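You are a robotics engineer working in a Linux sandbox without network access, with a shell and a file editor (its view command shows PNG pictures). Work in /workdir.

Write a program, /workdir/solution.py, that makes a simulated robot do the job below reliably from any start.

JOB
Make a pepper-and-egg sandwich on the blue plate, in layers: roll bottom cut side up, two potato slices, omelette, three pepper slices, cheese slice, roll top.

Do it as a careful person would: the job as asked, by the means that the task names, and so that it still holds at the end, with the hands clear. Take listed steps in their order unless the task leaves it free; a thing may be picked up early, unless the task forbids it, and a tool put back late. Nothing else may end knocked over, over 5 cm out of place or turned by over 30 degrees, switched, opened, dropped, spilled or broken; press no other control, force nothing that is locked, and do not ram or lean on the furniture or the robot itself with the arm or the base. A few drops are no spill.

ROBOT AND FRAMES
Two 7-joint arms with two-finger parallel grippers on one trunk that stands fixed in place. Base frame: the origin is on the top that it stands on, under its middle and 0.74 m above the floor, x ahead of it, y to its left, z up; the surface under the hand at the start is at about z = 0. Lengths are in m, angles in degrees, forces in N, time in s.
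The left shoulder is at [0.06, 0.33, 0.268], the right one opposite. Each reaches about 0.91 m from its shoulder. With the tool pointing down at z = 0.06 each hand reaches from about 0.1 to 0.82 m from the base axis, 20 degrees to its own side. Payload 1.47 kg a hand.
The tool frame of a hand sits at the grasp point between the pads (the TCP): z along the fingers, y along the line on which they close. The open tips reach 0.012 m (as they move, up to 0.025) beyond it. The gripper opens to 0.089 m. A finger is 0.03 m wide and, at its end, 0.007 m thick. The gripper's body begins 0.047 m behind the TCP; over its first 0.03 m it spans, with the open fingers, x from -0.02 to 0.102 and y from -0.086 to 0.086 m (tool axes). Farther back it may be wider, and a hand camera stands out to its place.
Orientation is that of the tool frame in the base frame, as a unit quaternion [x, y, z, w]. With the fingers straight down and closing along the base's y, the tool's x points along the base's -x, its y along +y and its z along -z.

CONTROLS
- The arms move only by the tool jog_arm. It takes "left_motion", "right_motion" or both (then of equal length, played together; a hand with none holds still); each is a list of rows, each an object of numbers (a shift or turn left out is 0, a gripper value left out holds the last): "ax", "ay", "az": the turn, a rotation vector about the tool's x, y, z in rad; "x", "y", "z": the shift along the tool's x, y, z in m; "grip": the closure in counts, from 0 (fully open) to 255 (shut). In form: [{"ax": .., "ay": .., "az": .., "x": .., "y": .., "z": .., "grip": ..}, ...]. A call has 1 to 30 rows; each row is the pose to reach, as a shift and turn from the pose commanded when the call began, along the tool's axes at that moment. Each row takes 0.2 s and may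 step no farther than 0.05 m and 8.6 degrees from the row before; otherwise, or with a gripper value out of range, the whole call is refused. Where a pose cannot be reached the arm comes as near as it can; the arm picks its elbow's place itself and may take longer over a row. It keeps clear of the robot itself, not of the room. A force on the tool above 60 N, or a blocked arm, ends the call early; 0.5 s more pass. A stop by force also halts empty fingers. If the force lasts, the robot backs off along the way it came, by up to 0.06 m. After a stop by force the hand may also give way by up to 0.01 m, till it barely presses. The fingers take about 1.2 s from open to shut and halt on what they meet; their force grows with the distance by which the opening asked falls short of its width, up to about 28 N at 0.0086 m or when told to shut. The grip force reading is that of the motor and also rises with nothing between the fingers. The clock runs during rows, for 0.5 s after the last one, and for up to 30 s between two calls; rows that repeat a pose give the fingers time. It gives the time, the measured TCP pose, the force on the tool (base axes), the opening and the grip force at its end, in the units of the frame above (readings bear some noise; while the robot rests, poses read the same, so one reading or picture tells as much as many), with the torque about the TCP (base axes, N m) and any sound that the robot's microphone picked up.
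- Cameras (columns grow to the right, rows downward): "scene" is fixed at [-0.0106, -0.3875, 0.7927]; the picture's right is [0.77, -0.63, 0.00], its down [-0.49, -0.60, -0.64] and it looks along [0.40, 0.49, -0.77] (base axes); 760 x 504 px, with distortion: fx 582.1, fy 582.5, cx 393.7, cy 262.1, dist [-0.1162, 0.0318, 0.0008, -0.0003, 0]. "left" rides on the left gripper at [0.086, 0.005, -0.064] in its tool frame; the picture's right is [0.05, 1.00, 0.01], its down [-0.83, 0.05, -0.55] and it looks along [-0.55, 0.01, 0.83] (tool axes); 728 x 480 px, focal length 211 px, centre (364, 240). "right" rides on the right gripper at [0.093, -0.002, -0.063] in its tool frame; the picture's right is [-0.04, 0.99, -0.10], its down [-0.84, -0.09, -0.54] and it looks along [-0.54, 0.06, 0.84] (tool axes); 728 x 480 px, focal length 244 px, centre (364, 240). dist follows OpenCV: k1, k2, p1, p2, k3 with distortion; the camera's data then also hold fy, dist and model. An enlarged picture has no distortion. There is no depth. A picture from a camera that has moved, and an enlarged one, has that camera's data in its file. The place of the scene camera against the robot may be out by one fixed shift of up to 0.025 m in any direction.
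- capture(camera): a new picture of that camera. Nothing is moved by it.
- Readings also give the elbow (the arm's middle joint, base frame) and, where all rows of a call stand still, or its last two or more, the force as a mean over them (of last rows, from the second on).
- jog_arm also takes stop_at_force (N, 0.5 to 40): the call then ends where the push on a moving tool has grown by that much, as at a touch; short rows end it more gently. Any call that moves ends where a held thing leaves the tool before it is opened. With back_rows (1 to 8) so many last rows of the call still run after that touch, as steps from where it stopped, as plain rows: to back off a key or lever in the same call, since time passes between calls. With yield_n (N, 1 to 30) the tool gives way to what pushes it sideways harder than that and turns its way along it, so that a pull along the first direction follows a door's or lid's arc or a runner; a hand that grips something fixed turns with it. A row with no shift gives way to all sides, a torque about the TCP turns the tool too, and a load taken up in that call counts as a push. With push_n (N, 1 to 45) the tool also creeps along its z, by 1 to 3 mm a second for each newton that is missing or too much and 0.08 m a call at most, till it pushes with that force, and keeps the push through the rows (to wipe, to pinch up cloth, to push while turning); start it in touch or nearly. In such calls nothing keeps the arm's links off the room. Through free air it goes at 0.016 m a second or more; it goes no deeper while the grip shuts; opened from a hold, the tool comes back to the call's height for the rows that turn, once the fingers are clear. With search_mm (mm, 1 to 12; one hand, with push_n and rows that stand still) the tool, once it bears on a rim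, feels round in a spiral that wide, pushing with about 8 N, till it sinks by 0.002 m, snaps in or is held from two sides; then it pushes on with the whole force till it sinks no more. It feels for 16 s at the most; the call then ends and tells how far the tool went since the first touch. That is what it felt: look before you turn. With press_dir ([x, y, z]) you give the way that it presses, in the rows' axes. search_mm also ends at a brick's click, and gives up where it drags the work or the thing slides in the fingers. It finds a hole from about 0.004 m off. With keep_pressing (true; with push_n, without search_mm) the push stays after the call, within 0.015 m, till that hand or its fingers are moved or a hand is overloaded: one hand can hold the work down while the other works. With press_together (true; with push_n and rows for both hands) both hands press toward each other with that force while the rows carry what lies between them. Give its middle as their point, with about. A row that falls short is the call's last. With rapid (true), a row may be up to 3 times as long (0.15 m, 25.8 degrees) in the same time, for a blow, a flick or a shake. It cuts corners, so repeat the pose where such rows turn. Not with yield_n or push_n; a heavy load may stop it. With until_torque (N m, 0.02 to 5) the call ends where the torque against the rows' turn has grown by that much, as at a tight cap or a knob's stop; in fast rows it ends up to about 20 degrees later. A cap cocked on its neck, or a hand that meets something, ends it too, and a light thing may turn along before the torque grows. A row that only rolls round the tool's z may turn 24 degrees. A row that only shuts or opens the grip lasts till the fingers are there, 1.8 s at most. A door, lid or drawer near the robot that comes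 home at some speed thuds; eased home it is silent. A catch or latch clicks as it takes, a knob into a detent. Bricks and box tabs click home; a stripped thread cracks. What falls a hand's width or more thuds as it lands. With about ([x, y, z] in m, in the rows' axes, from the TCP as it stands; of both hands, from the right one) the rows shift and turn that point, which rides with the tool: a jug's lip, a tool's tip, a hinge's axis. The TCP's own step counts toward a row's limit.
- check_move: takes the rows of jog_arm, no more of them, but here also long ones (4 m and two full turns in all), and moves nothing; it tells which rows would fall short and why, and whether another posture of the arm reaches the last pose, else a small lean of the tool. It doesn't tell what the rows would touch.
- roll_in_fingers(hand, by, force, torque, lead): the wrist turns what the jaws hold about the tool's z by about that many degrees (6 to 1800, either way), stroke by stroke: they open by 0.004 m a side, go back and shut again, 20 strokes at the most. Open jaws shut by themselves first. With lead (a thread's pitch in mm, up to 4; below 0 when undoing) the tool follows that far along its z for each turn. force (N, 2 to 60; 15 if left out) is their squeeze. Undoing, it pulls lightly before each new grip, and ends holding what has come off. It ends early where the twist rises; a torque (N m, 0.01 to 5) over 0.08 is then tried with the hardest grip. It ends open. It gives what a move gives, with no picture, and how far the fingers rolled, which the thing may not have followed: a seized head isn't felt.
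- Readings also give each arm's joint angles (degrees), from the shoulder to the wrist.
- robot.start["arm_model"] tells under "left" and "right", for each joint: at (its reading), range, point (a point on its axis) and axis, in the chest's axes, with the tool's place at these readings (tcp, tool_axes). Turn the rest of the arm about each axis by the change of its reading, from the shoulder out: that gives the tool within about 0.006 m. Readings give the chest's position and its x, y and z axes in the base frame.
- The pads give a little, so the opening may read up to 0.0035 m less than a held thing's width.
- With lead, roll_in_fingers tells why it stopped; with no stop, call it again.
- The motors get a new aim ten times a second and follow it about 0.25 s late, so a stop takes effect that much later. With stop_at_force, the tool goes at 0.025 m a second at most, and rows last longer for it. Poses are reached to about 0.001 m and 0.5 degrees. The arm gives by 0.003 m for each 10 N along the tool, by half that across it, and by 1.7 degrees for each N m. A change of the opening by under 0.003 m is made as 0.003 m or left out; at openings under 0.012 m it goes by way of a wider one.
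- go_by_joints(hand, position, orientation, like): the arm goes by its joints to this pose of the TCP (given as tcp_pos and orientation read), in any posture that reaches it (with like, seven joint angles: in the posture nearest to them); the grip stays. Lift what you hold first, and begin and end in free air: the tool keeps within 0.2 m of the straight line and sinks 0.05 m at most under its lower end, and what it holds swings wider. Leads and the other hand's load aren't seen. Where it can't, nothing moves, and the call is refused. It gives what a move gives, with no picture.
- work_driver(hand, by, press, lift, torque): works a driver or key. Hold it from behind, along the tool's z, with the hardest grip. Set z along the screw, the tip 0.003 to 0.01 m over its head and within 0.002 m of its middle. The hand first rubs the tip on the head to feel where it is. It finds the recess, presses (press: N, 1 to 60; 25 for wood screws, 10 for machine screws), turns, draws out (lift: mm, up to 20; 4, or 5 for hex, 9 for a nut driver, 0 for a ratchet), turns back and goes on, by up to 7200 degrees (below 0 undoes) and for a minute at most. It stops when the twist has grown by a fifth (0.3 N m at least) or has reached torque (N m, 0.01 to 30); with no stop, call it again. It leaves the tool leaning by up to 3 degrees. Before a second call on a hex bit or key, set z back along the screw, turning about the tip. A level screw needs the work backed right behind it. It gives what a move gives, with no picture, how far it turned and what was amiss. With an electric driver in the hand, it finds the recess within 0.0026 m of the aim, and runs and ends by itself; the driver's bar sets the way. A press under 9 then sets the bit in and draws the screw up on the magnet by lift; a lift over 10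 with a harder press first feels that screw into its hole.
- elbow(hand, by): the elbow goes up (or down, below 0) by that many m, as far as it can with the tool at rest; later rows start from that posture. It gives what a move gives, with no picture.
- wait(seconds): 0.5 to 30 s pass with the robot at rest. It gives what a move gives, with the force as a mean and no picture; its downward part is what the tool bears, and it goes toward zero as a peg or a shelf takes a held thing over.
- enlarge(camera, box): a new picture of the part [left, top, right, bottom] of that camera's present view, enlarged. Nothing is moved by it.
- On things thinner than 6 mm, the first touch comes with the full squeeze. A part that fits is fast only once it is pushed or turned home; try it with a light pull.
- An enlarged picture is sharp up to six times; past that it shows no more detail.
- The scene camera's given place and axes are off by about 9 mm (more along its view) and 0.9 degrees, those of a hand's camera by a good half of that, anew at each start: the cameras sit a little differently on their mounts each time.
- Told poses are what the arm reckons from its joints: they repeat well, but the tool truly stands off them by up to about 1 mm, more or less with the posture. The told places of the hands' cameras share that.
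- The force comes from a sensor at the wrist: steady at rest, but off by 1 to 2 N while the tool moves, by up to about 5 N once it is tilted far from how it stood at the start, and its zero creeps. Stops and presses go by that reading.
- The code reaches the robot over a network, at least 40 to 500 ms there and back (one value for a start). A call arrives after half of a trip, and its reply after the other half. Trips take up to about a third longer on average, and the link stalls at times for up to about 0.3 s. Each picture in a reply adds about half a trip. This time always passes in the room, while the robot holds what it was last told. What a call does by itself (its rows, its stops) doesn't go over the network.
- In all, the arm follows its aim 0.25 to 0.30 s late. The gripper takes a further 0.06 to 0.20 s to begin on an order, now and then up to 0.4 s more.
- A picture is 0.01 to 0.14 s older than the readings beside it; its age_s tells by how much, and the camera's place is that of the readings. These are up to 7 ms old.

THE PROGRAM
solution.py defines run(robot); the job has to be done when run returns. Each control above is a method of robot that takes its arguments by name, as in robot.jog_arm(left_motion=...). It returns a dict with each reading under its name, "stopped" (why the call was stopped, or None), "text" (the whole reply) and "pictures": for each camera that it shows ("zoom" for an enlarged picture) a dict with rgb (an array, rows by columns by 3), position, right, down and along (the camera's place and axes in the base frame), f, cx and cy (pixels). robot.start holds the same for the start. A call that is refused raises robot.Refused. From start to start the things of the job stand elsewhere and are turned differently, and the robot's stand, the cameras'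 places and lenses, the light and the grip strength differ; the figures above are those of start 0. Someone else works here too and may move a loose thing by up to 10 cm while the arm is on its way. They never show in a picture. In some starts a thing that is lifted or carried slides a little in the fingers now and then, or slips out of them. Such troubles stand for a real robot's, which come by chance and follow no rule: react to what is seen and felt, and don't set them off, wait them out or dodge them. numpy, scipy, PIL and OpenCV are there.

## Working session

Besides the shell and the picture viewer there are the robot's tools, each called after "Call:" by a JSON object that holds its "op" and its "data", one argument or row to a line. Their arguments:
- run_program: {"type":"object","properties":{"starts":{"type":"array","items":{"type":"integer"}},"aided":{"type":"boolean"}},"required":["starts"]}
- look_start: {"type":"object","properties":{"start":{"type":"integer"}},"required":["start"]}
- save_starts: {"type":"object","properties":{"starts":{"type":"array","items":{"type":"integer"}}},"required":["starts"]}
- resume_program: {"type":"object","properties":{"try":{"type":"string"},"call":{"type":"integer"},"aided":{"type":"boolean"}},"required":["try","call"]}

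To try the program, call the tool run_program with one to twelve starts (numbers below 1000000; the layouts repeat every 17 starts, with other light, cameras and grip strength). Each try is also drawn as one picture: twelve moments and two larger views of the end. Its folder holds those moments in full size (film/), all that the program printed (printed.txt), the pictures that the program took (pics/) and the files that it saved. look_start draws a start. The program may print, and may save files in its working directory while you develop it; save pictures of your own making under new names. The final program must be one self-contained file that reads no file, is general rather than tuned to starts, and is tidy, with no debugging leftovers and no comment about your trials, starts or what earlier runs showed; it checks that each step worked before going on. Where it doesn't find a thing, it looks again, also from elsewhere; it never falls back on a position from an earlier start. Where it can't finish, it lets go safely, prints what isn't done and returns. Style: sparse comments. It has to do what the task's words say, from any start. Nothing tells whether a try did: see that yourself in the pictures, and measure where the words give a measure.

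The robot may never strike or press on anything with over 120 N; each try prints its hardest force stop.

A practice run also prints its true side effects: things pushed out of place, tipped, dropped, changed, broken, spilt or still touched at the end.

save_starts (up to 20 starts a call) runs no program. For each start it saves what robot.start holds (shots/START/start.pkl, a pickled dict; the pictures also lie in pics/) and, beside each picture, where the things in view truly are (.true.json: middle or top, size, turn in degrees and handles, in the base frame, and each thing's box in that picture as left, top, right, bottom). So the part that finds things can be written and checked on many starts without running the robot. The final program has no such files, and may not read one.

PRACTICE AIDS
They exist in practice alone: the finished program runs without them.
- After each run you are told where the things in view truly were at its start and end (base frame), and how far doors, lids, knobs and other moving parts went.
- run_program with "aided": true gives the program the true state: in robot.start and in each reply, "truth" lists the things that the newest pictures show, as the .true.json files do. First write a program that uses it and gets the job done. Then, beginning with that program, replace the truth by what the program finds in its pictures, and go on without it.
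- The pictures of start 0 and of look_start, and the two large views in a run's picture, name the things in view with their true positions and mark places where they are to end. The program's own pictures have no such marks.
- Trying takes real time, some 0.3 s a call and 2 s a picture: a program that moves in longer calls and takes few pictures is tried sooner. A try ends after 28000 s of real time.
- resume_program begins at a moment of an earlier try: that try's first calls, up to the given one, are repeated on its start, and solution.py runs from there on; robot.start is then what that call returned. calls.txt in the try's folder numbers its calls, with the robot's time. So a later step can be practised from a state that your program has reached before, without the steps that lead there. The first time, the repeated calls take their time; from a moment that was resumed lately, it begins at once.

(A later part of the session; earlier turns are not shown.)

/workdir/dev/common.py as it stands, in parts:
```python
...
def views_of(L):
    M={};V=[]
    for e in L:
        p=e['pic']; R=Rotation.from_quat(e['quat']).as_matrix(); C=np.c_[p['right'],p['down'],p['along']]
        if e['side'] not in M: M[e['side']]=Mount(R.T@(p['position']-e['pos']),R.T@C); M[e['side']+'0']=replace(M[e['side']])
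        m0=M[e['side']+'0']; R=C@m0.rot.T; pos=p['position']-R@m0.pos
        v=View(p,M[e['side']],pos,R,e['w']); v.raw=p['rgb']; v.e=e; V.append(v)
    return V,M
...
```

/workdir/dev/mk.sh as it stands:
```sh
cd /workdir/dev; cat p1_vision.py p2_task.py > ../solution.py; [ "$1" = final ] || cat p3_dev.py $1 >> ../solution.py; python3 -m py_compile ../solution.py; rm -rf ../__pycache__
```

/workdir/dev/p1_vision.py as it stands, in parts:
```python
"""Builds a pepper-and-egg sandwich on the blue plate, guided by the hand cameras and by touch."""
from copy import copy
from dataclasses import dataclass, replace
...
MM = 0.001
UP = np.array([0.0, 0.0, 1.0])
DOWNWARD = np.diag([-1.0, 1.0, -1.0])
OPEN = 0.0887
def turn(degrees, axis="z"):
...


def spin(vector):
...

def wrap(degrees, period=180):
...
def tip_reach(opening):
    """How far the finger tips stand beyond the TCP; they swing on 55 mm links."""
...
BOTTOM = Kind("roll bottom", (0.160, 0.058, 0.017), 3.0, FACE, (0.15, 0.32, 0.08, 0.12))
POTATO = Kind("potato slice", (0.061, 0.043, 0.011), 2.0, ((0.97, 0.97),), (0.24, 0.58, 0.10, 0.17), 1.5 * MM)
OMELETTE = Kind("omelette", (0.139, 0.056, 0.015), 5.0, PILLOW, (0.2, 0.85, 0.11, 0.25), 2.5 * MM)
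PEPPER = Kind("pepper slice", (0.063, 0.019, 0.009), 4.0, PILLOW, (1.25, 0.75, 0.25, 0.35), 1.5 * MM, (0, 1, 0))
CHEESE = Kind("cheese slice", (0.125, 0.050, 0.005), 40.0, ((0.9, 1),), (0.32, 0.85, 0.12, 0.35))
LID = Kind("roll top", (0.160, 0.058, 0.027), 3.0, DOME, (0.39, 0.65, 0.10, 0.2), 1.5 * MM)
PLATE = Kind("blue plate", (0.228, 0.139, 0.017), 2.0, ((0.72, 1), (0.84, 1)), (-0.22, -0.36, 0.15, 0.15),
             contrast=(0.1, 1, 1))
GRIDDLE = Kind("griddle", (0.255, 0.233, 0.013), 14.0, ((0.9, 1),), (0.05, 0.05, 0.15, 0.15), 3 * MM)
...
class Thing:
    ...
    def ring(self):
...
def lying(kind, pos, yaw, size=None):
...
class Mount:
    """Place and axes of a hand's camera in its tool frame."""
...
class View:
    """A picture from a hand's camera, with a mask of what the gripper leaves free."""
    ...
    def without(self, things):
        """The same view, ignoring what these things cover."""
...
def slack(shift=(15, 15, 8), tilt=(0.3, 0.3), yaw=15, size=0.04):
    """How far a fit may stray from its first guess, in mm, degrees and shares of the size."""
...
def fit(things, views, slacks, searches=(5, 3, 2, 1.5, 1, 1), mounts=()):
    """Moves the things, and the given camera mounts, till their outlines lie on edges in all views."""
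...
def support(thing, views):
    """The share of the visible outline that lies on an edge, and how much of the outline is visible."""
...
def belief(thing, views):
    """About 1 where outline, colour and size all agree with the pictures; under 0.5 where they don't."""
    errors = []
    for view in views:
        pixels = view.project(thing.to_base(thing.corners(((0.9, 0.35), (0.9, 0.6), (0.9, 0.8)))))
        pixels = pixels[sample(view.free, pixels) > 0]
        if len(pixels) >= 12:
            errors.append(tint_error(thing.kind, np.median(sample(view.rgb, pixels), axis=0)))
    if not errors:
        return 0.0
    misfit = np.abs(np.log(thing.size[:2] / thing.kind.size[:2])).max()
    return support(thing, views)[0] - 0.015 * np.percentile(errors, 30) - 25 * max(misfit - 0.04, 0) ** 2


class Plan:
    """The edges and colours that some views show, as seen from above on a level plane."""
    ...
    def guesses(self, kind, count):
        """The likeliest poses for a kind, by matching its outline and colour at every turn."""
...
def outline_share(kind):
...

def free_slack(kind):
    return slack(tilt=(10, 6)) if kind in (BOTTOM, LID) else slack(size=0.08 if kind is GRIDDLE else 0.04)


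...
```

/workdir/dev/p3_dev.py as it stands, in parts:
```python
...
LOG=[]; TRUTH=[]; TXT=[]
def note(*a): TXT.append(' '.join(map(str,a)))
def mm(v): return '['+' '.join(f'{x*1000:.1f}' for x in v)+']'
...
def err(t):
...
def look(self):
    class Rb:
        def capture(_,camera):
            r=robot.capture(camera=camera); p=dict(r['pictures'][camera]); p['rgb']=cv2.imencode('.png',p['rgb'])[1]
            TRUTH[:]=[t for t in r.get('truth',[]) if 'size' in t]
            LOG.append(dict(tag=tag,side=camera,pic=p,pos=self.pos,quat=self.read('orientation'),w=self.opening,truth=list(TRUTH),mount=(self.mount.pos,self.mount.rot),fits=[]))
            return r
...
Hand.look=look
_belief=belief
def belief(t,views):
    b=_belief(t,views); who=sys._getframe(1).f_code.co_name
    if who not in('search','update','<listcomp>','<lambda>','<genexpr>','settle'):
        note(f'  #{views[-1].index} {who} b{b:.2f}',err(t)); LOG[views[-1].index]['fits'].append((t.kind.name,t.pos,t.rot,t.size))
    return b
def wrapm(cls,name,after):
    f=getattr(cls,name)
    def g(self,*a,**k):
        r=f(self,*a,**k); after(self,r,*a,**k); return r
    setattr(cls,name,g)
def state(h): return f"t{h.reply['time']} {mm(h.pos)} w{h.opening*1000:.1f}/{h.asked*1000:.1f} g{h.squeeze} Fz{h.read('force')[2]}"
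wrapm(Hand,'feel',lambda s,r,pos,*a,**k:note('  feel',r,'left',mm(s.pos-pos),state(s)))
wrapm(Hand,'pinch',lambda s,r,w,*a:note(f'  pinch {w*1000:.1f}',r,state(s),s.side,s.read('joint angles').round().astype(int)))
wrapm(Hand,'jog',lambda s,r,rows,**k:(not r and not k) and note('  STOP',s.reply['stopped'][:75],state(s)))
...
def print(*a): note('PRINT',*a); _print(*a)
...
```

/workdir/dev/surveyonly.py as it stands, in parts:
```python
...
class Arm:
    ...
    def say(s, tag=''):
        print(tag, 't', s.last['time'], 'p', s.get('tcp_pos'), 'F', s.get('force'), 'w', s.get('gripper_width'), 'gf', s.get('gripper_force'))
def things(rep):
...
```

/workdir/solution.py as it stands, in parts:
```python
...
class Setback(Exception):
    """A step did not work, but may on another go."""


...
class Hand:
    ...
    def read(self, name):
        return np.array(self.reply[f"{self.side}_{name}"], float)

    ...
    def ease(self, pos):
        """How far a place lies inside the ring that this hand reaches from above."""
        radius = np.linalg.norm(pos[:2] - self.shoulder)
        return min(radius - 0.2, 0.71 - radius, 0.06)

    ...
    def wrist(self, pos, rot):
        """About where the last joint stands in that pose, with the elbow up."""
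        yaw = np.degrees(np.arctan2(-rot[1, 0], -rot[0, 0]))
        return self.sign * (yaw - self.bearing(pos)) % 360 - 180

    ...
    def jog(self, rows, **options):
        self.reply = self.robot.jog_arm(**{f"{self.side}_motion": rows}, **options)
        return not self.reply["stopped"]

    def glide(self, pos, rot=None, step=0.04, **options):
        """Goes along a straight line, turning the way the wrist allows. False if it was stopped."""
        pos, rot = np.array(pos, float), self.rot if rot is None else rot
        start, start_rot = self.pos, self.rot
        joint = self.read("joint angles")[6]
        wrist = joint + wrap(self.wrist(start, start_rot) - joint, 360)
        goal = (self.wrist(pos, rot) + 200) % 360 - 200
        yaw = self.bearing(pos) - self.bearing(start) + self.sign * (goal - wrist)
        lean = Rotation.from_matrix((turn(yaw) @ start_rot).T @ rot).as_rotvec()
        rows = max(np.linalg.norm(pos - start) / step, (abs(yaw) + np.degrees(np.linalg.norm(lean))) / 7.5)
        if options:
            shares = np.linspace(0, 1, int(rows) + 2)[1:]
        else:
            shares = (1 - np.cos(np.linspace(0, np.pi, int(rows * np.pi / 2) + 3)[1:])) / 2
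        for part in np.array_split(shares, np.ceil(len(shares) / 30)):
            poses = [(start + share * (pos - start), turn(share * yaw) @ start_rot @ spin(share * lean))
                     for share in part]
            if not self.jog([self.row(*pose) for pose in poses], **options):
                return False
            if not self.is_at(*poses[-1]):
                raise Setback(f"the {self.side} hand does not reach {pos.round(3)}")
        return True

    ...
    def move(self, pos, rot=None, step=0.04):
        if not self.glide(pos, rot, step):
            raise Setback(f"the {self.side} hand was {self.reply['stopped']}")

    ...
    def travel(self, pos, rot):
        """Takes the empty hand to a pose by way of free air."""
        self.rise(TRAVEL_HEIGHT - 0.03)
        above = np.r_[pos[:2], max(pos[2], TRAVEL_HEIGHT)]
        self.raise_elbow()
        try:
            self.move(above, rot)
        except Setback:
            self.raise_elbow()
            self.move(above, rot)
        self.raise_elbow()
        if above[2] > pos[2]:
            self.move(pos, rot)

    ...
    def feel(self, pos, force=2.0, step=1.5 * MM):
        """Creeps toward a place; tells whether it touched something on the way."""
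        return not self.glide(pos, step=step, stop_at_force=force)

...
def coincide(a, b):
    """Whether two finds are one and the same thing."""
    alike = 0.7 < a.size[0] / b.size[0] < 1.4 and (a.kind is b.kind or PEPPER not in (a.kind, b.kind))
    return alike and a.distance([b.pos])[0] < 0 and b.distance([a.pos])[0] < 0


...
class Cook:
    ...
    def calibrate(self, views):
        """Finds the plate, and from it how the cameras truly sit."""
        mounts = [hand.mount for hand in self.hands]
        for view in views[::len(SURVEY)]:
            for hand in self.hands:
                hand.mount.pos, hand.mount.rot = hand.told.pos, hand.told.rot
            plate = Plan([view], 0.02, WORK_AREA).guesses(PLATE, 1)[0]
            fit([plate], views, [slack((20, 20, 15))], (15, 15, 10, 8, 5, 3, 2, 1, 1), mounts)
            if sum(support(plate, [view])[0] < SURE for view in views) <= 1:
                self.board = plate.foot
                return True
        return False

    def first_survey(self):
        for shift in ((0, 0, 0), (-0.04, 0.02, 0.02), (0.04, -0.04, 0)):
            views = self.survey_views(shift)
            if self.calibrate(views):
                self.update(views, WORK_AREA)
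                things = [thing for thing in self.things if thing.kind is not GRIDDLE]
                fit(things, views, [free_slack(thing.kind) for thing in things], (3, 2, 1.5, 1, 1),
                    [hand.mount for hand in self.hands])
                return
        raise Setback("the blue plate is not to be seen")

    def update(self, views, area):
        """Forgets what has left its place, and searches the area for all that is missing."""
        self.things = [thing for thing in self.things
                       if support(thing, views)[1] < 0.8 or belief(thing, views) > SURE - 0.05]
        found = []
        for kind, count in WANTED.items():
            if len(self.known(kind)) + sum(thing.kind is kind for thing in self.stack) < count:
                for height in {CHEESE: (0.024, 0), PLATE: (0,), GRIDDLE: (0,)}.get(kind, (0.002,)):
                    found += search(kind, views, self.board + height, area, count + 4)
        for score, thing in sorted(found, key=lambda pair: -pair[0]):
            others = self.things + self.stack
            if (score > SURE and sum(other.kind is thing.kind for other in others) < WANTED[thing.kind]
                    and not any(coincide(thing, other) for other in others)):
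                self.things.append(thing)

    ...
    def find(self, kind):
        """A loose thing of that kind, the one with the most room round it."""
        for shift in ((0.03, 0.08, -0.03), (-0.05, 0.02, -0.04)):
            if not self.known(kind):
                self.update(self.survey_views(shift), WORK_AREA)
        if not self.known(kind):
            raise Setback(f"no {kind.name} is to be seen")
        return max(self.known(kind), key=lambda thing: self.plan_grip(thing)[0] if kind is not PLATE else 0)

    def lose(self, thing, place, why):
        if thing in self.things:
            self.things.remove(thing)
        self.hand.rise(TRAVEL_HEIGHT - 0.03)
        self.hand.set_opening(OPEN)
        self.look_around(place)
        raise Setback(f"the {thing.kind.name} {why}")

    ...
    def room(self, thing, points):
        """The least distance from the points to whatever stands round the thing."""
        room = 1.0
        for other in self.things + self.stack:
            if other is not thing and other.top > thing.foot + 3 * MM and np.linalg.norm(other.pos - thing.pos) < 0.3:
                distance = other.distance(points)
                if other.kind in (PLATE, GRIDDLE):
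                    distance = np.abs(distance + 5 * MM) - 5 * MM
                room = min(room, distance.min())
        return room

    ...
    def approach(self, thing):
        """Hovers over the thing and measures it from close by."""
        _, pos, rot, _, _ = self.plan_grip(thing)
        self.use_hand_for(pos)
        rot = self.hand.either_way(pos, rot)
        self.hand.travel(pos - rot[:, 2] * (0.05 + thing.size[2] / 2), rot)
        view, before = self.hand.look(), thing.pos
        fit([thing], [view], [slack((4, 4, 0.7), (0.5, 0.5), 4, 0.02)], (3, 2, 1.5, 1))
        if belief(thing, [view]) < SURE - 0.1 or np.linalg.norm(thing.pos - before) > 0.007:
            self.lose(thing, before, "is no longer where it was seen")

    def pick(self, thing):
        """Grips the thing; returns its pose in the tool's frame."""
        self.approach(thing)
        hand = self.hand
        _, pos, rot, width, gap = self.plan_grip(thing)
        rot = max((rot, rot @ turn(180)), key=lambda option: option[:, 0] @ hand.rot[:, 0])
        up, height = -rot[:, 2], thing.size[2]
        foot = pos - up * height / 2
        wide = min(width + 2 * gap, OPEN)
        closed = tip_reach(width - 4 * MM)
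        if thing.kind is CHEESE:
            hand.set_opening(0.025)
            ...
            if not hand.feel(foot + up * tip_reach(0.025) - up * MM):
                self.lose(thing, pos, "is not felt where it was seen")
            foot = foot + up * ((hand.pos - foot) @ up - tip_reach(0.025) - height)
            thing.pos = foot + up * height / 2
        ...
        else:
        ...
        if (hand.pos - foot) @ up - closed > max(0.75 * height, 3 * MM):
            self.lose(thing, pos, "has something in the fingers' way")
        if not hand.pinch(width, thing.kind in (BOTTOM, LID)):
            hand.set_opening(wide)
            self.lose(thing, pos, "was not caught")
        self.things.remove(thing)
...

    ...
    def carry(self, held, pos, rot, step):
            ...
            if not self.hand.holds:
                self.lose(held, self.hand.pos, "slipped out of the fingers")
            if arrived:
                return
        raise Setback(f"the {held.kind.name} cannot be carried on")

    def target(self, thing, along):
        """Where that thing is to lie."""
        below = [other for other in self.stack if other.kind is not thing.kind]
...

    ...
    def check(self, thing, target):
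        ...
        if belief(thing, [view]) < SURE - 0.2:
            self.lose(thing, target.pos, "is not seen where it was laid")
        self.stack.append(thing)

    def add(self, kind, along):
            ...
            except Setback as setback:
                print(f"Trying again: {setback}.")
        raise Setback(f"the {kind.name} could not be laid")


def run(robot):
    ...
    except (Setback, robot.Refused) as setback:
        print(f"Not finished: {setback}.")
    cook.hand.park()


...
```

```bash
cd /workdir && cp dev/p2_task.py dev/old_p2.txt && python3 - <<'EOF'
import re
s=open('dev/p1_vision.py').read()
old=s[s.index("def free_slack(kind):"):]
new='''def free_slack(thing):
    if thing.kind in (BOTTOM, LID) or thing.tilt > 4:
        return slack(tilt=(10, 6))
    return slack(size=0.08 if thing.kind is GRIDDLE else 0.04)


def refit(thing, views, freedom, searches=(4, 3, 2, 1.5, 1), shifts=(0,)):
    """The best of some fits that begin at shifts along the thing, as (belief, thing)."""
    fits = [replace(thing, pos=thing.pos + shift * thing.rot[:, 0]) for shift in shifts]
    for guess in fits:
        fit([guess], views, [freedom], searches)
    return max(((belief(guess, views), guess) for guess in fits),
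               key=lambda pair: pair[0] - np.linalg.norm(pair[1].pos - thing.pos))


def search(kind, views, foot, area, count):
    """Candidates for a kind that lies about at that height in the area, as (belief, thing)."""
    for guess in Plan(views, foot + outline_share(kind) * kind.size[2], area).guesses(kind, count):
        score, thing = refit(guess, views, free_slack(guess),
                             (15, 15, 10, 5, 3) if kind is GRIDDLE else (7, 7, 5, 3, 2, 1.5, 1))
        if 0.2 < score < 0.85 and kind not in (PLATE, GRIDDLE):
            tipped = refit(thing, views, slack((15, 15, 15), (20, 15), size=0.02), (10, 7, 5, 3, 2, 1.5, 1))
            if tipped[0] > score + 0.06 and tipped[1].tilt > 6:
                score, thing = tipped
        yield score, thing
'''
s=s.replace(old,new)
open('dev/p1_vision.py','w').write(s)
EOF
cat > dev/p2_task.py <<'EOF'


# ---------------------------------------------------------------- moving

class Setback(Exception):
    """A step did not work, but may on another go."""


POSTS = np.array([[0.06, 0.33], [0.06, -0.33], [0.03, 0.0]])  # the arms' columns and the mast between them
FAR_LIMIT = 0.6                                               # the hand's camera stays short of the wall
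TRAVEL_HEIGHT = 0.15
FINGER_WIDTH, FINGER_THICKNESS = 0.03, 0.0075
UNDERSIDE = np.array([[x, y, -0.047] for x in (-0.02, 0.02, 0.06, 0.102) for y in (-0.07, -0.035, 0, 0.035, 0.07)])


def downward(yaw, pitch=0.0):
    return turn(yaw) @ DOWNWARD @ turn(pitch, "y")


def above(pos, height):
    return np.r_[pos[:2], max(pos[2], height)]


class Hand:
    def __init__(self, robot, side):
        self.robot, self.side, self.reply = robot, side, robot.start
        self.sign = 1 if side == "left" else -1
        self.shoulder = np.array([0.06, 0.33 * self.sign])
        self.asked = self.opening
        picture = robot.capture(camera=side)["pictures"][side]
        axes = Rotation.from_matrix(np.c_[picture["right"], picture["down"], picture["along"]]).as_matrix()
        self.told = Mount(self.rot.T @ (picture["position"] - self.pos), self.rot.T @ axes)
        self.mount = replace(self.told)

    def read(self, name):
        return np.array(self.reply[f"{self.side}_{name}"], float)

    @property
    def pos(self):
        return self.read("tcp_pos")

    @property
    def rot(self):
        return Rotation.from_quat(self.read("orientation")).as_matrix()

    @property
    def opening(self):
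        return float(self.read("gripper_width"))

    @property
    def squeeze(self):
        return float(self.read("gripper_force"))

    @property
    def holds(self):
        return self.squeeze > 0.9 or self.opening > self.asked + 0.8 * MM

    def look(self):
        picture = self.robot.capture(camera=self.side)["pictures"][self.side]
        rot = np.c_[picture["right"], picture["down"], picture["along"]] @ self.told.rot.T
        return View(picture, self.mount, picture["position"] - rot @ self.told.pos, rot, self.opening)

    def ease(self, pos):
        """How far a place lies inside the ring that this hand reaches from above."""
        radius = np.linalg.norm(pos[:2] - self.shoulder)
        return min(radius - 0.2, 0.71 - radius, 0.06)

    def bearing(self, pos):
        dx, dy = pos[:2] - self.shoulder
        return np.degrees(np.arctan2(dy, dx))

    def wrist(self, pos, rot):
        """About where the last joint stands in that pose, with the elbow up."""
        yaw = np.degrees(np.arctan2(-rot[1, 0], -rot[0, 0]))
        return self.sign * (yaw - self.bearing(pos)) % 360 - 180

    def awkwardness(self, pos, rot):
        wrist, camera = self.wrist(pos, rot), (pos + 0.12 * rot[:, 0])[:2]
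        return (abs(wrist + 70) / 180 + max(abs(wrist) - 160, 0) / 10 + 100 * max(camera[0] - FAR_LIMIT, 0)
                + 60 * max(0.16 - np.linalg.norm(POSTS - camera, axis=1).min(), 0))

    def way(self, pos, rot):
        """A straight way that turns as the wrist allows: the pose at each share of it, and its whole turn."""
        start, start_rot = self.pos, self.rot
        joint = self.read("joint angles")[6]
        wrist = joint + wrap(self.wrist(start, start_rot) - joint, 360)
        goal = (self.wrist(pos, rot) + 200) % 360 - 200
        yaw = self.bearing(pos) - self.bearing(start) + self.sign * (goal - wrist)
        lean = Rotation.from_matrix((turn(yaw) @ start_rot).T @ rot).as_rotvec()
        return (lambda share: (start + share * (pos - start), turn(share * yaw) @ start_rot @ spin(share * lean)),
                abs(yaw) + np.degrees(np.linalg.norm(lean)))

    def row(self, pos, rot):
        values = *(self.rot.T @ (pos - self.pos)), *Rotation.from_matrix(self.rot.T @ rot).as_rotvec()
        return dict(zip(("x", "y", "z", "ax", "ay", "az"), map(float, values)))

    def is_at(self, pos, rot):
        return np.linalg.norm(pos - self.pos) < 0.008 and Rotation.from_matrix(self.rot.T @ rot).magnitude() < 0.05

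    def reaches(self, places, rot):
        pose, _ = self.way(places[0], rot)
        rows = [self.row(*pose(share)) for share in (0.25, 0.5, 0.75)] + [self.row(pos, rot) for pos in places]
        return "fall short" not in self.robot.check_move(**{f"{self.side}_motion": rows})["text"]

    def jog(self, rows, **options):
        self.reply = self.robot.jog_arm(**{f"{self.side}_motion": rows}, **options)
        return not self.reply["stopped"]

    def wait(self, seconds=0.6):
        self.reply = self.robot.wait(seconds=seconds)

    def glide(self, pos, rot=None, step=0.04, **options):
        """Goes straight to a pose. False if it was stopped."""
        pos = np.array(pos, float)
        pose, degrees = self.way(pos, self.rot if rot is None else rot)
        rows = max(np.linalg.norm(pos - self.pos) / step, degrees / 7.5)
        if options:
            shares = np.linspace(0, 1, int(rows) + 2)[1:]
        else:
            shares = (1 - np.cos(np.linspace(0, np.pi, int(rows * np.pi / 2) + 3)[1:])) / 2
        for part in np.array_split(shares, np.ceil(len(shares) / 30)):
            if not self.jog([self.row(*pose(share)) for share in part], **options):
                return False
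            if not self.is_at(*pose(part[-1])):
                raise Setback(f"the {self.side} hand does not reach {pos.round(3)}")
        return True

    def move(self, pos, rot=None, step=0.04):
        if not self.glide(pos, rot, step):
            raise Setback(f"the {self.side} hand was {self.reply['stopped']}")

    def raise_elbow(self):
        if abs(self.read("joint angles")[2]) > 25:
            try:
                self.reply = self.robot.elbow(hand=self.side, by=0.3)
            except self.robot.Refused:
                pass

    def rise(self):
        if self.pos[2] < TRAVEL_HEIGHT - 0.02:
            self.move(above(self.pos, TRAVEL_HEIGHT - 0.01), step=0.025)

    def travel(self, pos, rot):
        """Takes the empty hand to a pose by way of free air."""
        self.rise()
        self.raise_elbow()
        try:
            self.move(above(pos, TRAVEL_HEIGHT), rot)
        except Setback:
            self.raise_elbow()
            self.move(above(pos, TRAVEL_HEIGHT), rot)
        self.raise_elbow()
        if pos[2] < TRAVEL_HEIGHT:
            self.move(pos, rot)

    def park(self):
        pos, rot = np.array([0.33, 0.54 * self.sign, 0.27]), downward(110 * self.sign)
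        if not self.is_at(pos, rot):
            self.travel(pos, rot)

    def feel(self, pos, force=2.0, step=1.5 * MM):
        """Creeps toward a place; tells whether it touched something on the way."""
        return not self.glide(pos, step=step, stop_at_force=force)

    def set_opening(self, opening):
        self.asked = min(opening, OPEN)
        if not self.jog([{"grip": float(255 * (1 - self.asked / OPEN))}] * 3):
            self.wait(1.0)

    def pinch(self, width, springy):
        """Closes with about 5 N. Jaws that halt just short of the opening asked drive on hard, so it lies well under."""
        self.set_opening(width - (5.5 if springy else 3.3) * MM)
        if springy:
            first = self.squeeze
            self.wait()
            squash = (width - self.opening) * (5 / max((first + self.squeeze) / 2, 0.5)) ** 0.55
            self.set_opening(min(width - min(squash, 12 * MM) - 2 * MM, self.asked - 3.1 * MM))
        for _ in range(2):
            if self.opening < self.asked + 1.4 * MM:
                self.set_opening(self.asked - (1.2 if self.holds and not springy else 3.1) * MM)
        if self.opening > self.asked + 3 * MM:
            self.set_opening(self.opening - 2.3 * MM)
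        return self.holds


# ---------------------------------------------------------------- the job

# Each part in its order: what it is, and where it goes along the roll.
PARTS = ((BOTTOM, 0), (POTATO, -0.034), (POTATO, 0.034), (OMELETTE, 0), (PEPPER, 0), (PEPPER, -0.036),
         (PEPPER, 0.036), (CHEESE, 0), (LID, 0))
WANTED = Counter([PLATE, GRIDDLE, *(kind for kind, _ in PARTS)])
WORK_AREA = ((0.09, 0.68), (-0.52, 0.47))
SURVEY = (((0.39, 0.12, 0.30), 0, 22), ((0.37, 0.0, 0.27), 90, 0),
          ((0.37, 0.13, 0.27), 170, 12), ((0.36, 0.20, 0.22), 255, 10))  # for the left hand; mirrored for the right
SURE = 0.55
FLOOR = 4 * MM  # of the plate, over its foot
RIMS = {GRIDDLE: 4 * MM, PLATE: 15 * MM}
GRIP_ANGLES = {POTATO: {0: 0, 90: 4 * MM, 25: 6 * MM, -25: 6 * MM, 55: 8 * MM, -55: 8 * MM},
               PEPPER: {0: 0, 90: 7 * MM}}  # each with the room that it has to win


@dataclass
class Grip:
    merit: float
    manner: tuple
    foot: np.ndarray  # on the thing's underside, midway between the fingers
    rot: np.ndarray
    width: float
    opening: float

    def tcp(self, rot, height, opening):
        """Where the TCP is when the finger tips stand that high over the thing's underside."""
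        up = -self.rot[:, 2]
        return self.foot + up * (height + abs(rot[:, 0] @ up) * FINGER_WIDTH / 2) - rot[:, 2] * tip_reach(opening)


def coincide(a, b):
    """Whether two finds are one and the same thing."""
    alike = 0.7 < a.size[0] / b.size[0] < 1.4 and (a.kind is b.kind or PEPPER not in (a.kind, b.kind))
    return alike and a.distance([b.pos])[0] < 0 and b.distance([a.pos])[0] < 0


class Cook:
    def __init__(self, robot):
        self.hands = [Hand(robot, "right"), Hand(robot, "left")]
        self.hand = self.hands[0]
        self.things = []
        self.stack = []
        self.board = 0.0
        self.tried = Counter()

    def known(self, kind):
        return [thing for thing in self.things if thing.kind is kind]

    def use(self, hand):
        for other in self.hands:
            if other is not hand:
                other.park()
        self.hand = hand

    def hands_for(self, pos):
        return sorted(self.hands, key=lambda hand: -hand.ease(pos) - 0.01 * hand.sign * pos[1]
                      - 0.001 * (hand is self.hand))

    # -------- finding things

    def survey_views(self, shift):
        views = []
        for hand in self.hands:
            self.use(hand)
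            hand.park()
            for pos, yaw, pitch in SURVEY:
                hand.travel((pos + np.array(shift)) * [1, hand.sign, 1], downward(yaw * hand.sign, pitch))
                views.append(hand.look())
        return views

    def calibrate(self, views):
        """Finds the plate, and from it how the cameras truly sit."""
        mounts = [hand.mount for hand in self.hands]
        for view in views[::len(SURVEY)]:
            for hand in self.hands:
                hand.mount.pos, hand.mount.rot = hand.told.pos, hand.told.rot
            plate = Plan([view], 0.02, WORK_AREA).guesses(PLATE, 1)[0]
            fit([plate], views, [slack((20, 20, 15))], (15, 15, 10, 8, 5, 3, 2, 1, 1), mounts)
            if sum(support(plate, [view])[0] < SURE for view in views) <= 1:
                self.board = plate.foot
                return True
        return False

    def first_survey(self):
        for shift in ((0, 0, 0), (-0.04, 0.02, 0.02), (0.04, -0.04, 0)):
            views = self.survey_views(shift)
            if self.calibrate(views):
                self.update(views, WORK_AREA)
                things = [thing for thing in self.things if thing.kind is not GRIDDLE]
                fit(things, views, [free_slack(thing) for thing in things], (3, 2, 1.5, 1, 1),
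                    [hand.mount for hand in self.hands])
                return
        raise Setback("the blue plate is not to be seen")

    def update(self, views, area):
        """Forgets what has left its place, and searches the area for all that is missing."""
        self.things = [thing for thing in self.things
                       if support(thing, views)[1] < 0.8 or belief(thing, self.clear_of(thing, views)) > SURE - 0.1]
        found = []
        for kind in WANTED - Counter(thing.kind for thing in self.things + self.stack):
            for height in {CHEESE: (0.024, 0), PLATE: (0,), GRIDDLE: (0,)}.get(kind, (0.002,)):
                found += search(kind, views, self.board + height, area, WANTED[kind] + 4)
        for score, thing in sorted(found, key=lambda pair: -pair[0]):
            others = self.things + self.stack
            if (score > SURE and sum(other.kind is thing.kind for other in others) < WANTED[thing.kind]
                    and not any(coincide(thing, other) for other in others)):
                self.things.append(thing)

    def clear_of(self, thing, views):
        return [view.without(self.stack) for view in views] if thing.kind is PLATE else views

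    def look_around(self, place):
        centre = np.r_[np.clip(place[:2], (0.27, -0.42), (0.48, 0.36)), 0.2]
        if self.hand.ease(centre) < 0.02:
            self.use(self.hands_for(centre)[0])
        views = []
        for wrist in (40, 110, 180):
            self.hand.travel(centre, downward(self.hand.bearing(centre) + self.hand.sign * wrist))
            views.append(self.hand.look())
        self.update(views, [(middle - 0.22, middle + 0.22) for middle in place[:2]])

    def find(self, kind):
        """A loose thing of that kind, the one with the most room round it."""
        for shift in ((0.03, 0.08, -0.03), (-0.05, 0.02, -0.04)):
            if not self.known(kind):
                self.update(self.survey_views(shift), WORK_AREA)
        if not self.known(kind):
            raise LookupError(f"no {kind.name} is to be seen")
        return max(self.known(kind), key=lambda thing: self.plan_grip(thing).merit)

    def lose(self, thing, place, why):
        if thing in self.things:
            self.things.remove(thing)
        self.hand.rise()
        self.hand.set_opening(OPEN)
        self.look_around(place)
        raise Setback(f"the {thing.kind.name} {why}")

    # -------- picking

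    def room(self, thing, points):
        """The least distance from the points to whatever stands round the thing."""
        room = 1.0
        for other in self.things + self.stack:
            if other is not thing and other.top > thing.foot + 3 * MM:
                distance = other.distance(points)
                if other.kind in RIMS and other.distance([thing.pos])[0] < 0:
                    distance = -distance - RIMS[other.kind]
                room = min(room, distance.min())
        return room

    def plan_grip(self, thing):
        finger = np.array([[x * FINGER_WIDTH / 2, y, 0] for x in (-1, 0, 1) for y in (0, FINGER_THICKNESS)])
        grips = []
        for angle, cost in GRIP_ANGLES.get(thing.kind, {0: 0}).items():
            rot = thing.rot @ downward(angle)
            width = 2 * np.max(thing.ring() @ turn(angle)[:2, 1])
            for shift in (0, -0.009, 0.009):
                foot = thing.pos + rot @ [shift, 0, thing.size[2] / 2]
                rooms = np.array([self.room(thing, foot + side * (finger + [0, width / 2, 0]) @ rot.T)
                                  for side in (-1, 1)])
                gaps = np.clip(rooms / 2, 2.5 * MM, (7, 3.5)[self.tried.total() // 2 % 2] * MM)
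                merit = min(*rooms, 12 * MM) - cost - 0.3 * abs(shift) - 4 * MM * self.tried[angle, shift]
                grips.append(Grip(merit, (angle, shift), foot + rot[:, 1] * (gaps[1] - gaps[0]) / 2, rot,
                                  width, width + gaps.sum()))
        return max(grips, key=lambda grip: grip.merit)

    def clashes(self, pos, rot):
        """Whether the gripper's body would meet something in that pose."""
        points = pos + UNDERSIDE @ rot.T
        return any(np.any((thing.distance(points) < 0.008) & (points[:, 2] < thing.top + 4 * MM))
                   for thing in self.things + self.stack)

    def choose_hand(self, grip):
        """Takes a hand that can make the grip; returns the tool's turn against it."""
        poses = [(abs(lean) / 8, turn(flip) @ turn(lean, "y")) for flip in (0, 180) for lean in (0, 10, 20, 30, -10)]
        for hand in self.hands_for(grip.foot):
            self.use(hand)
            hand.rise()
            hand.raise_elbow()
            for _, twist in sorted(poses, key=lambda pose: pose[0] + hand.awkwardness(grip.foot, grip.rot @ pose[1])):
                rot = grip.rot @ twist
                hover, pos = (grip.tcp(rot, height, grip.opening) for height in (0.05, 0))
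                if not self.clashes(pos, rot) and hand.reaches([above(hover, TRAVEL_HEIGHT), hover, pos], rot):
                    return twist
        raise Setback(f"no hand reaches {grip.foot.round(3)}")

    def confirm(self, thing, sure):
        """Measures the thing anew from close by."""
        score, seen = refit(thing, [self.hand.look()], slack((4, 4, 0.7), (0.5, 0.5), 4, 0.02), (3, 2, 1.5, 1))
        if score < sure or np.linalg.norm(seen.pos - thing.pos) > 0.007:
            self.lose(thing, thing.pos, "is no longer where it was seen")
        return seen

    def pick(self, thing):
        """Grips the thing; returns its pose in the tool's frame."""
        grip = self.plan_grip(thing)
        twist = self.choose_hand(grip)
        hand, height, rot = self.hand, thing.size[2], grip.rot @ twist
        hand.travel(grip.tcp(rot, height + 0.04, OPEN), rot)
        seen = self.confirm(thing, SURE - 0.1)
        change = seen.rot @ thing.rot.T
        grip = replace(grip, foot=seen.pos + change @ (grip.foot - thing.pos), rot=change @ grip.rot)
        thing.pos, thing.rot = seen.pos, seen.rot
        self.tried[grip.manner] += 1

        rot, up = grip.rot @ twist, thing.rot[:, 2]
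        closed = grip.width - (10 if thing.kind in (BOTTOM, LID) else 2) * MM
        if thing.kind is CHEESE:
            hand.set_opening(0.025)
            hand.move(grip.tcp(rot, height + 0.008, 0.025), rot, 0.02)
            if not hand.feel(grip.tcp(rot, -2 * MM, 0.025)):
                self.lose(thing, thing.pos, "is not felt where it was seen")
            error = up * ((hand.pos - grip.tcp(rot, height, 0.025)) @ up)
            grip.foot, thing.pos = grip.foot + error, thing.pos + error
            hand.move(hand.pos + up * 0.003)
            hand.set_opening(grip.opening)
            touched = hand.feel(grip.tcp(rot, 0, closed))
        else:
            hand.set_opening(grip.opening)
            hand.move(grip.tcp(rot, height + 0.006, grip.opening), rot, 0.02)
            touched = hand.feel(grip.tcp(rot, -3.5 * MM, grip.opening), step=2 * MM)
        if touched:
            hand.move(hand.pos + up * (tip_reach(closed) - tip_reach(grip.opening) + 0.7 * MM))
        elif thing.kind is not CHEESE:
            hand.move(grip.tcp(rot, MM, closed))
        if (hand.pos - grip.tcp(rot, 0, closed)) @ up > (0.35 * height if thing.kind is LID else height - 1.5 * MM):
            self.lose(thing, thing.pos, "has something in the fingers' way")
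        self.confirm(thing, SURE - 0.25)
        if not hand.pinch(grip.width - 0.6 * MM * (thing.kind is PEPPER), thing.kind in (BOTTOM, LID)):
            hand.set_opening(grip.opening)
            self.lose(thing, thing.pos, "was not caught")
        self.things.remove(thing)
        return replace(thing, pos=hand.rot.T @ (thing.pos - hand.pos) * [1, 0, 1], rot=hand.rot.T @ thing.rot)

    # -------- placing

    def in_hand(self, held):
        return replace(held, pos=self.hand.pos + self.hand.rot @ held.pos, rot=self.hand.rot @ held.rot)

    def carry(self, held, pos, rot, step):
        for _ in range(3):
            arrived = self.hand.glide(pos, rot, step)
            if not (arrived and self.hand.holds):
                self.hand.wait()
            if not self.hand.holds:
                self.lose(held, self.hand.pos, "slipped out of the fingers")
            if arrived:
                return
        raise Setback(f"the {held.kind.name} cannot be carried on")

    def target(self, thing, along):
        """Where that thing is to lie."""
        below = [other for other in self.stack if other.kind is not thing.kind]
        base = below[0] if below else self.known(PLATE)[0]
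        level = max(other.top for other in below) if below else base.foot + FLOOR
        pos = np.r_[(base.pos + along * base.rot[:, 0])[:2], level + thing.size[2] / 2]
        return lying(thing.kind, pos, base.yaw + 90 * (thing.kind is PEPPER), thing.size)

    def tool_pose(self, held, target):
        rot = target.rot @ held.rot.T
        if held.kind is POTATO:
            rot = turn(wrap(target.yaw - np.degrees(np.arctan2(rot[1, 0], rot[0, 0])))) @ rot
        near = np.linalg.norm((self.hand.pos - target.pos)[:2]) < 0.04
        rot = min((rot, turn(180) @ rot), key=lambda option: self.hand.awkwardness(target.pos, option)
                  - (0.5 if near else 0.1) * option[:, 0] @ self.hand.rot[:, 0])
        return target.pos - rot @ held.pos, rot

    def measure_held(self, held, view):
        """How the thing sits in the fingers now."""
        hand, thing = self.hand, self.in_hand(held)
        if held.kind in (BOTTOM, LID):
            thing.size = np.array([held.size[0], hand.opening, held.size[2]])
        score, seen = refit(thing, [view], slack((6, 2, 4), (1, 6), 2, 0.005), shifts=(0, -0.01, 0.01))
        if score < SURE - 0.1:
            return held
        return replace(held, pos=hand.rot.T @ (seen.pos - hand.pos), rot=hand.rot.T @ seen.rot)

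    def place(self, held, along):
        hand, target = self.hand, self.target(held, along)
        pos, rot = self.tool_pose(held, target)
        highest = max(thing.top for thing in self.things + self.stack + [self.in_hand(held)])
        height = pos[2] - target.foot + highest + 0.022
        self.carry(held, above(hand.pos, height), None, 0.015)
        self.carry(held, above(pos, height), rot, 0.035)

        view = hand.look()
        held = self.measure_held(held, view)
        refit(self.known(PLATE)[0], [view.without(self.stack + [self.in_hand(held)])], slack((5, 5, 0.7), yaw=3, size=0.005))
        pos, rot = self.tool_pose(held, target)
        self.carry(held, pos + UP * 0.009, rot, 0.01)
        hand.feel(pos - UP * 0.007, 1.8, 1.2 * MM)
        thing = self.in_hand(held)
        hand.set_opening(max(hand.opening, held.size[1]) + 0.008)
        hand.move(hand.pos + UP * 0.065, step=0.015)
        hand.set_opening(OPEN)
        return thing, target

    def check(self, thing, target):
        thing = lying(thing.kind, np.r_[thing.pos[:2], target.pos[2]], thing.yaw, thing.size)
        score, thing = refit(thing, [self.hand.look()], slack((5, 5, 1.5), (2, 2), 5, 0.01))
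        if score < SURE - 0.2:
            self.lose(thing, target.pos, "is not seen where it was laid")
        self.stack.append(thing)

    def add(self, kind, along):
        self.tried.clear()
        for attempt in range(8):
            try:
                self.find(PLATE)
                return self.check(*self.place(self.pick(self.find(kind)), along))
            except Setback as setback:
                print(f"Trying again: {setback}.")
        raise Setback(f"the {kind.name} could not be laid")


def run(robot):
    cook = Cook(robot)
    try:
        cook.first_survey()
        for kind, along in PARTS:
            cook.add(kind, along)
    except (Setback, LookupError, robot.Refused) as setback:
        print(f"Not finished: {setback}.")
    cook.hand.park()
EOF
sed -i 's/^from copy import copy/from collections import Counter\nfrom copy import copy/' dev/p1_vision.py
python3 --version
python3 - <<'EOF'
s=open('/workdir/dev/p3_dev.py').read()
a=s.index("_belief=belief"); b=s.index("def wrapm")
s=s[:a]+'''_belief=belief
_refit=refit
def refit(t0,views,*a,**k):
    b,t=_refit(t0,views,*a,**k); who=sys._getframe(1).f_code.co_name
    if who not in('search','update','<listcomp>','<lambda>','<genexpr>'):
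        note(f'  #{views[-1].index} {who} b{b:.2f} v{support(t,views)[1]:.1f} d{mm((t.pos-t0.pos)@t0.rot)}',err(t)); LOG[views[-1].index]['fits'].append((t.kind.name,t.pos,t.rot,t.size))
    return b,t
'''+s[b:]
s=s.replace("wrapm(Hand,'pinch'","wrapm(Hand,'set_opening',lambda s,r,w:sys._getframe(2).f_code.co_name=='pinch' and note('    close',state(s)))\nwrapm(Cook,'choose_hand',lambda s,r,g:note(f'GRIP {s.hand.side} {g.manner} merit {g.merit*1000:.1f} gaps {(g.opening-g.width)*1000:.1f} lean {np.degrees(np.arcsin(-r[2,0])):.0f}'))\nwrapm(Hand,'pinch'")
open('/workdir/dev/p3_dev.py','w').write(s)
EOF
bash dev/mk.sh; python3 - <<'EOF'
import sys; sys.path.insert(0,'/workdir/dev')
from common import *
for lean in (10,-10): print(lean,(UNDERSIDE@downward(0,lean).T)[:,2].min())
EOF
```

```text
Python 3.13.15
10 0.04281300083823517
-10 0.02857385026954689
```

```bash
cd /workdir && sed -i 's/for lean in (0, 10, 20, 30, -10)\]/for lean in range(-20, 31, 10)]/' dev/p2_task.py && bash dev/mk.sh
```

```text
(no output)
```

Call:
{"op": "run_program", "data": {
  "starts": [0,10,14,2,3,6],
  "aided": true
}}

```text
start 0: the program ran to its end; ended at 425 s after 234 calls; force stops 0; side effects: none; picture: runs/018_start0/film.png
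truly, at the start (base frame, m): roll bottom middle [0.545, 0.188, 0.009], turned 91.0 degrees; potato slice middle [0.345, -0.279, 0.021], turned -19.0 degrees; potato slice middle [0.44, -0.273, 0.021], turned -7.0 degrees; omelette middle [0.261, -0.18, 0.023], turned 91.0 degrees; roasted pepper slice middle [0.33, -0.156, 0.02], turned -48.0 degrees; roasted pepper slice middle [0.376, -0.144, 0.02], turned 125.0 degrees; roasted pepper slice middle [0.446, -0.178, 0.02], turned -83.0 degrees; cheese slice middle [0.245, 0.243, 0.038], turned 107.0 degrees; roll top middle [0.169, 0.214, 0.019], turned 90.0 degrees; blue oval plate middle [0.312, 0.048, 0.02], turned -74.0 degrees; beech cutting board middle [0.34, 0.001, 0.006], turned -89.0 degrees; black griddle middle [0.339, -0.207, 0.018], turned 87.0 degrees; cheddar block middle [0.242, 0.247, 0.024], turned 97.0 degrees
truly, at the end (base frame, m): roll bottom middle [0.313, 0.048, 0.025], turned 105.0 degrees; potato slice middle [0.323, 0.01, 0.039], turned 106.0 degrees; omelette middle [0.309, 0.061, 0.052], turned 105.0 degrees; roasted pepper slice middle [0.321, 0.014, 0.064], turned 16.0 degrees; roasted pepper slice middle [0.312, 0.047, 0.064], turned -164.0 degrees; roasted pepper slice middle [0.301, 0.082, 0.064], turned 16.0 degrees; cheese slice middle [0.312, 0.048, 0.071], turned 105.0 degrees; roll top middle [0.313, 0.047, 0.087], turned -75.0 degrees; blue oval plate middle [0.312, 0.048, 0.02], turned -74.0 degrees; napkin middle [0.152, -0.535, 0.017], its own corners [[0.2, -0.508, 0.001], [0.248, -0.583, 0.001], [0.148, -0.604, 0.001], [0.072, -0.41, 0.001]], 33% lying open; cheddar block middle [0.243, 0.247, 0.024], turned 98.0 degrees; black griddle middle [0.339, -0.207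, 0.018], turned 87.0 degrees

start 10: the program ran to its end; ended at 434 s after 237 calls; force stops 0; side effects: sub roll top broken; picture: runs/018_start10/film.png
truly, at the start (base frame, m): roll bottom middle [0.49, 0.315, 0.011], turned 37.0 degrees; potato slice middle [0.441, -0.333, 0.013], turned -48.0 degrees; potato slice middle [0.51, -0.335, 0.013], turned -142.0 degrees; omelette middle [0.352, -0.291, 0.015], turned 119.0 degrees; roasted pepper slice middle [0.39, -0.217, 0.011], turned -117.0 degrees; roasted pepper slice middle [0.451, -0.228, 0.011], turned -94.0 degrees; roasted pepper slice middle [0.51, -0.233, 0.011], turned -50.0 degrees; cheese slice middle [0.29, 0.18, 0.029], turned 0.0 degrees; roll top middle [0.227, -0.001, 0.013], turned 102.0 degrees; blue oval plate middle [0.374, -0.043, 0.011], turned -71.0 degrees; cheddar block middle [0.29, 0.183, 0.015], turned 160.0 degrees; beech cutting board middle [0.394, -0.045, -0.003], turned -85.0 degrees; black griddle middle [0.421, -0.277, 0.01], turned 101.0 degrees
truly, at the end (base frame, m): roll bottom middle [0.375, -0.043, 0.016], turned 109.0 degrees; omelette middle [0.375, -0.041, 0.044], turned 110.0 degrees; roasted pepper slice middle [0.364, -0.006, 0.056], turned -161.0 degrees; roasted pepper slice middle [0.387, -0.076, 0.055], turned -160.0 degrees; roasted pepper slice middle [0.372, -0.044, 0.055], turned 19.0 degrees; cheese slice middle [0.373, -0.04, 0.062], turned 109.0 degrees; roll top middle [0.373, -0.042, 0.078], turned 109.0 degrees; blue oval plate middle [0.374, -0.043, 0.011], turned -71.0 degrees; napkin middle [0.23, -0.624, 0.008], its own corners [[0.275, -0.591, -0.008], [0.331, -0.661, -0.008], [0.235, -0.692, -0.008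], [0.137, -0.508, -0.008]], 33% lying open; black griddle middle [0.421, -0.277, 0.01], turned 101.0 degrees; cheddar block middle [0.29, 0.183, 0.015], turned 160.0 degrees
Trying again: the pepper slice is no longer where it was seen.

start 14: the program ran to its end; ended at 519 s after 239 calls; force stops 0; side effects: none; picture: runs/018_start14/film.png
truly, at the start (base frame, m): roll bottom middle [0.436, 0.239, 0.012], turned -35.0 degrees; potato slice middle [0.343, -0.29, 0.013], turned -120.0 degrees; potato slice middle [0.41, -0.312, 0.013], turned -22.0 degrees; omelette middle [0.253, -0.256, 0.015], turned 89.0 degrees; roasted pepper slice middle [0.319, -0.198, 0.012], turned -82.0 degrees; roasted pepper slice middle [0.367, -0.191, 0.012], turned 112.0 degrees; roasted pepper slice middle [0.418, -0.155, 0.012], turned 105.0 degrees; cheese slice middle [0.229, 0.207, 0.03], turned 113.0 degrees; roll top middle [0.317, 0.23, 0.017], turned 98.0 degrees; blue oval plate middle [0.283, 0.022, 0.012], turned -102.0 degrees; black griddle middle [0.322, -0.243, 0.01], turned 97.0 degrees; cheddar block middle [0.224, 0.208, 0.015], turned 107.0 degrees; beech cutting board middle [0.312, -0.016, -0.002], turned -88.0 degrees
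truly, at the end (base frame, m): roll bottom middle [0.283, 0.022, 0.017], turned -101.0 degrees; roasted pepper slice middle [0.285, 0.022, 0.057], turned 169.0 degrees; roasted pepper slice middle [0.278, -0.014, 0.057], turned -11.0 degrees; roasted pepper slice middle [0.291, 0.059, 0.057], turned 169.0 degrees; cheese slice middle [0.282, 0.02, 0.064], turned 78.0 degrees; roll top middle [0.283, 0.022, 0.08], turned 79.0 degrees; blue oval plate middle [0.283, 0.022, 0.012], turned -102.0 degrees; napkin middle [0.135, -0.587, 0.009], its own corners [[0.182, -0.557, -0.007], [0.234, -0.629, -0.007], [0.136, -0.656, -0.007], [0.048, -0.467, -0.007]], 33% lying open; black griddle middle [0.322, -0.243, 0.01], turned 97.0 degrees; cheddar block middle [0.224, 0.208, 0.015], turned 107.0 degrees

start 2: the program ran to its end; ended at 580 s after 253 calls; force stops 0; side effects: none; picture: runs/018_start2/film.png
truly, at the start (base frame, m): roll bottom middle [0.471, -0.017, 0.008], turned -88.0 degrees; potato slice middle [0.287, -0.359, 0.021], turned 34.0 degrees; potato slice middle [0.385, -0.368, 0.021], turned -12.0 degrees; omelette middle [0.219, -0.292, 0.023], turned -87.0 degrees; roasted pepper slice middle [0.292, -0.241, 0.02], turned -95.0 degrees; roasted pepper slice middle [0.339, -0.252, 0.02], turned 118.0 degrees; roasted pepper slice middle [0.385, -0.236, 0.02], turned 116.0 degrees; cheese slice middle [0.197, 0.18, 0.036], turned -93.0 degrees; roll top middle [0.272, 0.179, 0.025], turned 80.0 degrees; blue oval plate middle [0.261, -0.046, 0.02], turned -91.0 degrees; black griddle middle [0.29, -0.293, 0.018], turned 89.0 degrees; beech cutting board middle [0.289, -0.065, 0.006], turned -91.0 degrees
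truly, at the end (base frame, m): roll bottom middle [0.261, -0.047, 0.025], turned -90.0 degrees; omelette middle [0.261, -0.012, 0.051], turned -87.0 degrees; roasted pepper slice middle [0.265, -0.093, 0.053], turned -1.0 degrees; roasted pepper slice middle [0.263, -0.045, 0.063], turned -1.0 degrees; roasted pepper slice middle [0.254, -0.08, 0.065], turned 0.0 degrees; cheese slice middle [0.197, 0.18, 0.036], turned -93.0 degrees; roll top middle [0.272, 0.179, 0.025], turned 80.0 degrees; blue oval plate middle [0.261, -0.046, 0.02], turned -91.0 degrees; napkin middle [0.096, -0.622, 0.017], its own corners [[0.144, -0.594, 0.0], [0.193, -0.669, 0.0], [0.094, -0.691, 0.0], [0.015, -0.498, 0.0]], 33% lying open; black griddle middle [0.29, -0.293, 0.018], turned 89.0 degrees
Trying again: the pepper slice is not seen where it was laid.
Not finished: no pepper slice is to be seen.

start 3: the program ran to its end; ended at 423 s after 238 calls; force stops 0; side effects: none; picture: runs/018_start3/film.png
truly, at the start (base frame, m): roll bottom middle [0.398, 0.196, 0.016], turned 91.0 degrees; potato slice middle [0.371, -0.256, 0.017], turned 105.0 degrees; potato slice middle [0.443, -0.268, 0.017], turned -19.0 degrees; omelette middle [0.279, -0.233, 0.019], turned 90.0 degrees; roasted pepper slice middle [0.331, -0.16, 0.015], turned -76.0 degrees; roasted pepper slice middle [0.385, -0.179, 0.015], turned -89.0 degrees; roasted pepper slice middle [0.429, -0.133, 0.015], turned 135.0 degrees; cheese slice middle [0.222, 0.249, 0.035], turned -87.0 degrees; roll top middle [0.307, 0.277, 0.021], turned 111.0 degrees; blue oval plate middle [0.289, 0.052, 0.016], turned -101.0 degrees; black griddle middle [0.343, -0.217, 0.014], turned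 104.0 degrees; cheddar block middle [0.222, 0.252, 0.02], turned 102.0 degrees; beech cutting board middle [0.319, 0.016, 0.001], turned -85.0 degrees
truly, at the end (base frame, m): roll bottom middle [0.29, 0.052, 0.021], turned 80.0 degrees; potato slice middle [0.282, 0.012, 0.035], turned 79.0 degrees; omelette middle [0.291, 0.06, 0.048], turned 79.0 degrees; roasted pepper slice middle [0.285, 0.02, 0.06], turned 169.0 degrees; roasted pepper slice middle [0.29, 0.055, 0.06], turned -10.0 degrees; roasted pepper slice middle [0.299, 0.089, 0.06], turned 170.0 degrees; cheese slice middle [0.291, 0.051, 0.066], turned -100.0 degrees; roll top middle [0.291, 0.052, 0.082], turned 80.0 degrees; blue oval plate middle [0.289, 0.052, 0.016], turned -101.0 degrees; napkin middle [0.191, -0.552, 0.013], its own corners [[0.236, -0.518, -0.004], [0.293, -0.587, -0.004], [0.197, -0.62, -0.004], [0.095, -0.438, -0.004]], 33% lying open; cheddar block middle [0.222, 0.252, 0.02], turned 102.0 degrees; black griddle middle [0.343, -0.217, 0.014], turned 104.0 degrees

start 6: the program ran to its end; ended at 439 s after 239 calls; force stops 0; side effects: none; picture: runs/018_start6/film.png
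truly, at the start (base frame, m): roll bottom middle [0.313, -0.407, 0.023], turned -173.0 degrees; potato slice middle [0.339, -0.327, 0.019], turned 120.0 degrees; potato slice middle [0.381, -0.26, 0.019], turned -76.0 degrees; omelette middle [0.393, 0.209, 0.018], turned -85.0 degrees; roasted pepper slice middle [0.25, -0.348, 0.019], turned -4.0 degrees; roasted pepper slice middle [0.261, -0.308, 0.019], turned -15.0 degrees; roasted pepper slice middle [0.251, -0.246, 0.019], turned 9.0 degrees; cheese slice middle [0.274, 0.156, 0.037], turned -108.0 degrees; roll top middle [0.459, 0.037, 0.024], turned -149.0 degrees; blue oval plate middle [0.301, -0.067, 0.019], turned -110.0 degrees; beech cutting board middle [0.336, -0.081, 0.004], turned -95.0 degrees; black griddle middle [0.305, -0.34, 0.016], turned 177.0 degrees; napkin middle [0.075, -0.577, 0.016], its own corners [[0.126, -0.554, -0.001], [0.166, -0.635, -0.001], [0.065, -0.645, -0.001], [0.008, -0.444, -0.001]], 33% lying open
truly, at the end (base frame, m): roll bottom middle [0.301, -0.069, 0.024], turned -110.0 degrees; omelette middle [0.3, -0.071, 0.05], turned -109.0 degrees; roasted pepper slice middle [0.297, -0.069, 0.062], turned 161.0 degrees; roasted pepper slice middle [0.286, -0.104, 0.062], turned -19.0 degrees; roasted pepper slice middle [0.309, -0.034, 0.062], turned -20.0 degrees; roll top middle [0.302, -0.069, 0.085], turned -109.0 degrees; blue oval plate middle [0.301, -0.067, 0.019], turned -110.0 degrees; black griddle middle [0.305, -0.34, 0.016], turned 177.0 degrees; napkin middle [0.075, -0.577, 0.016], its own corners [[0.126, -0.554, -0.001], [0.166, -0.635, -0.001], [0.065, -0.645, -0.001], [0.008, -0.444, -0.001]], 33% lying open
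```

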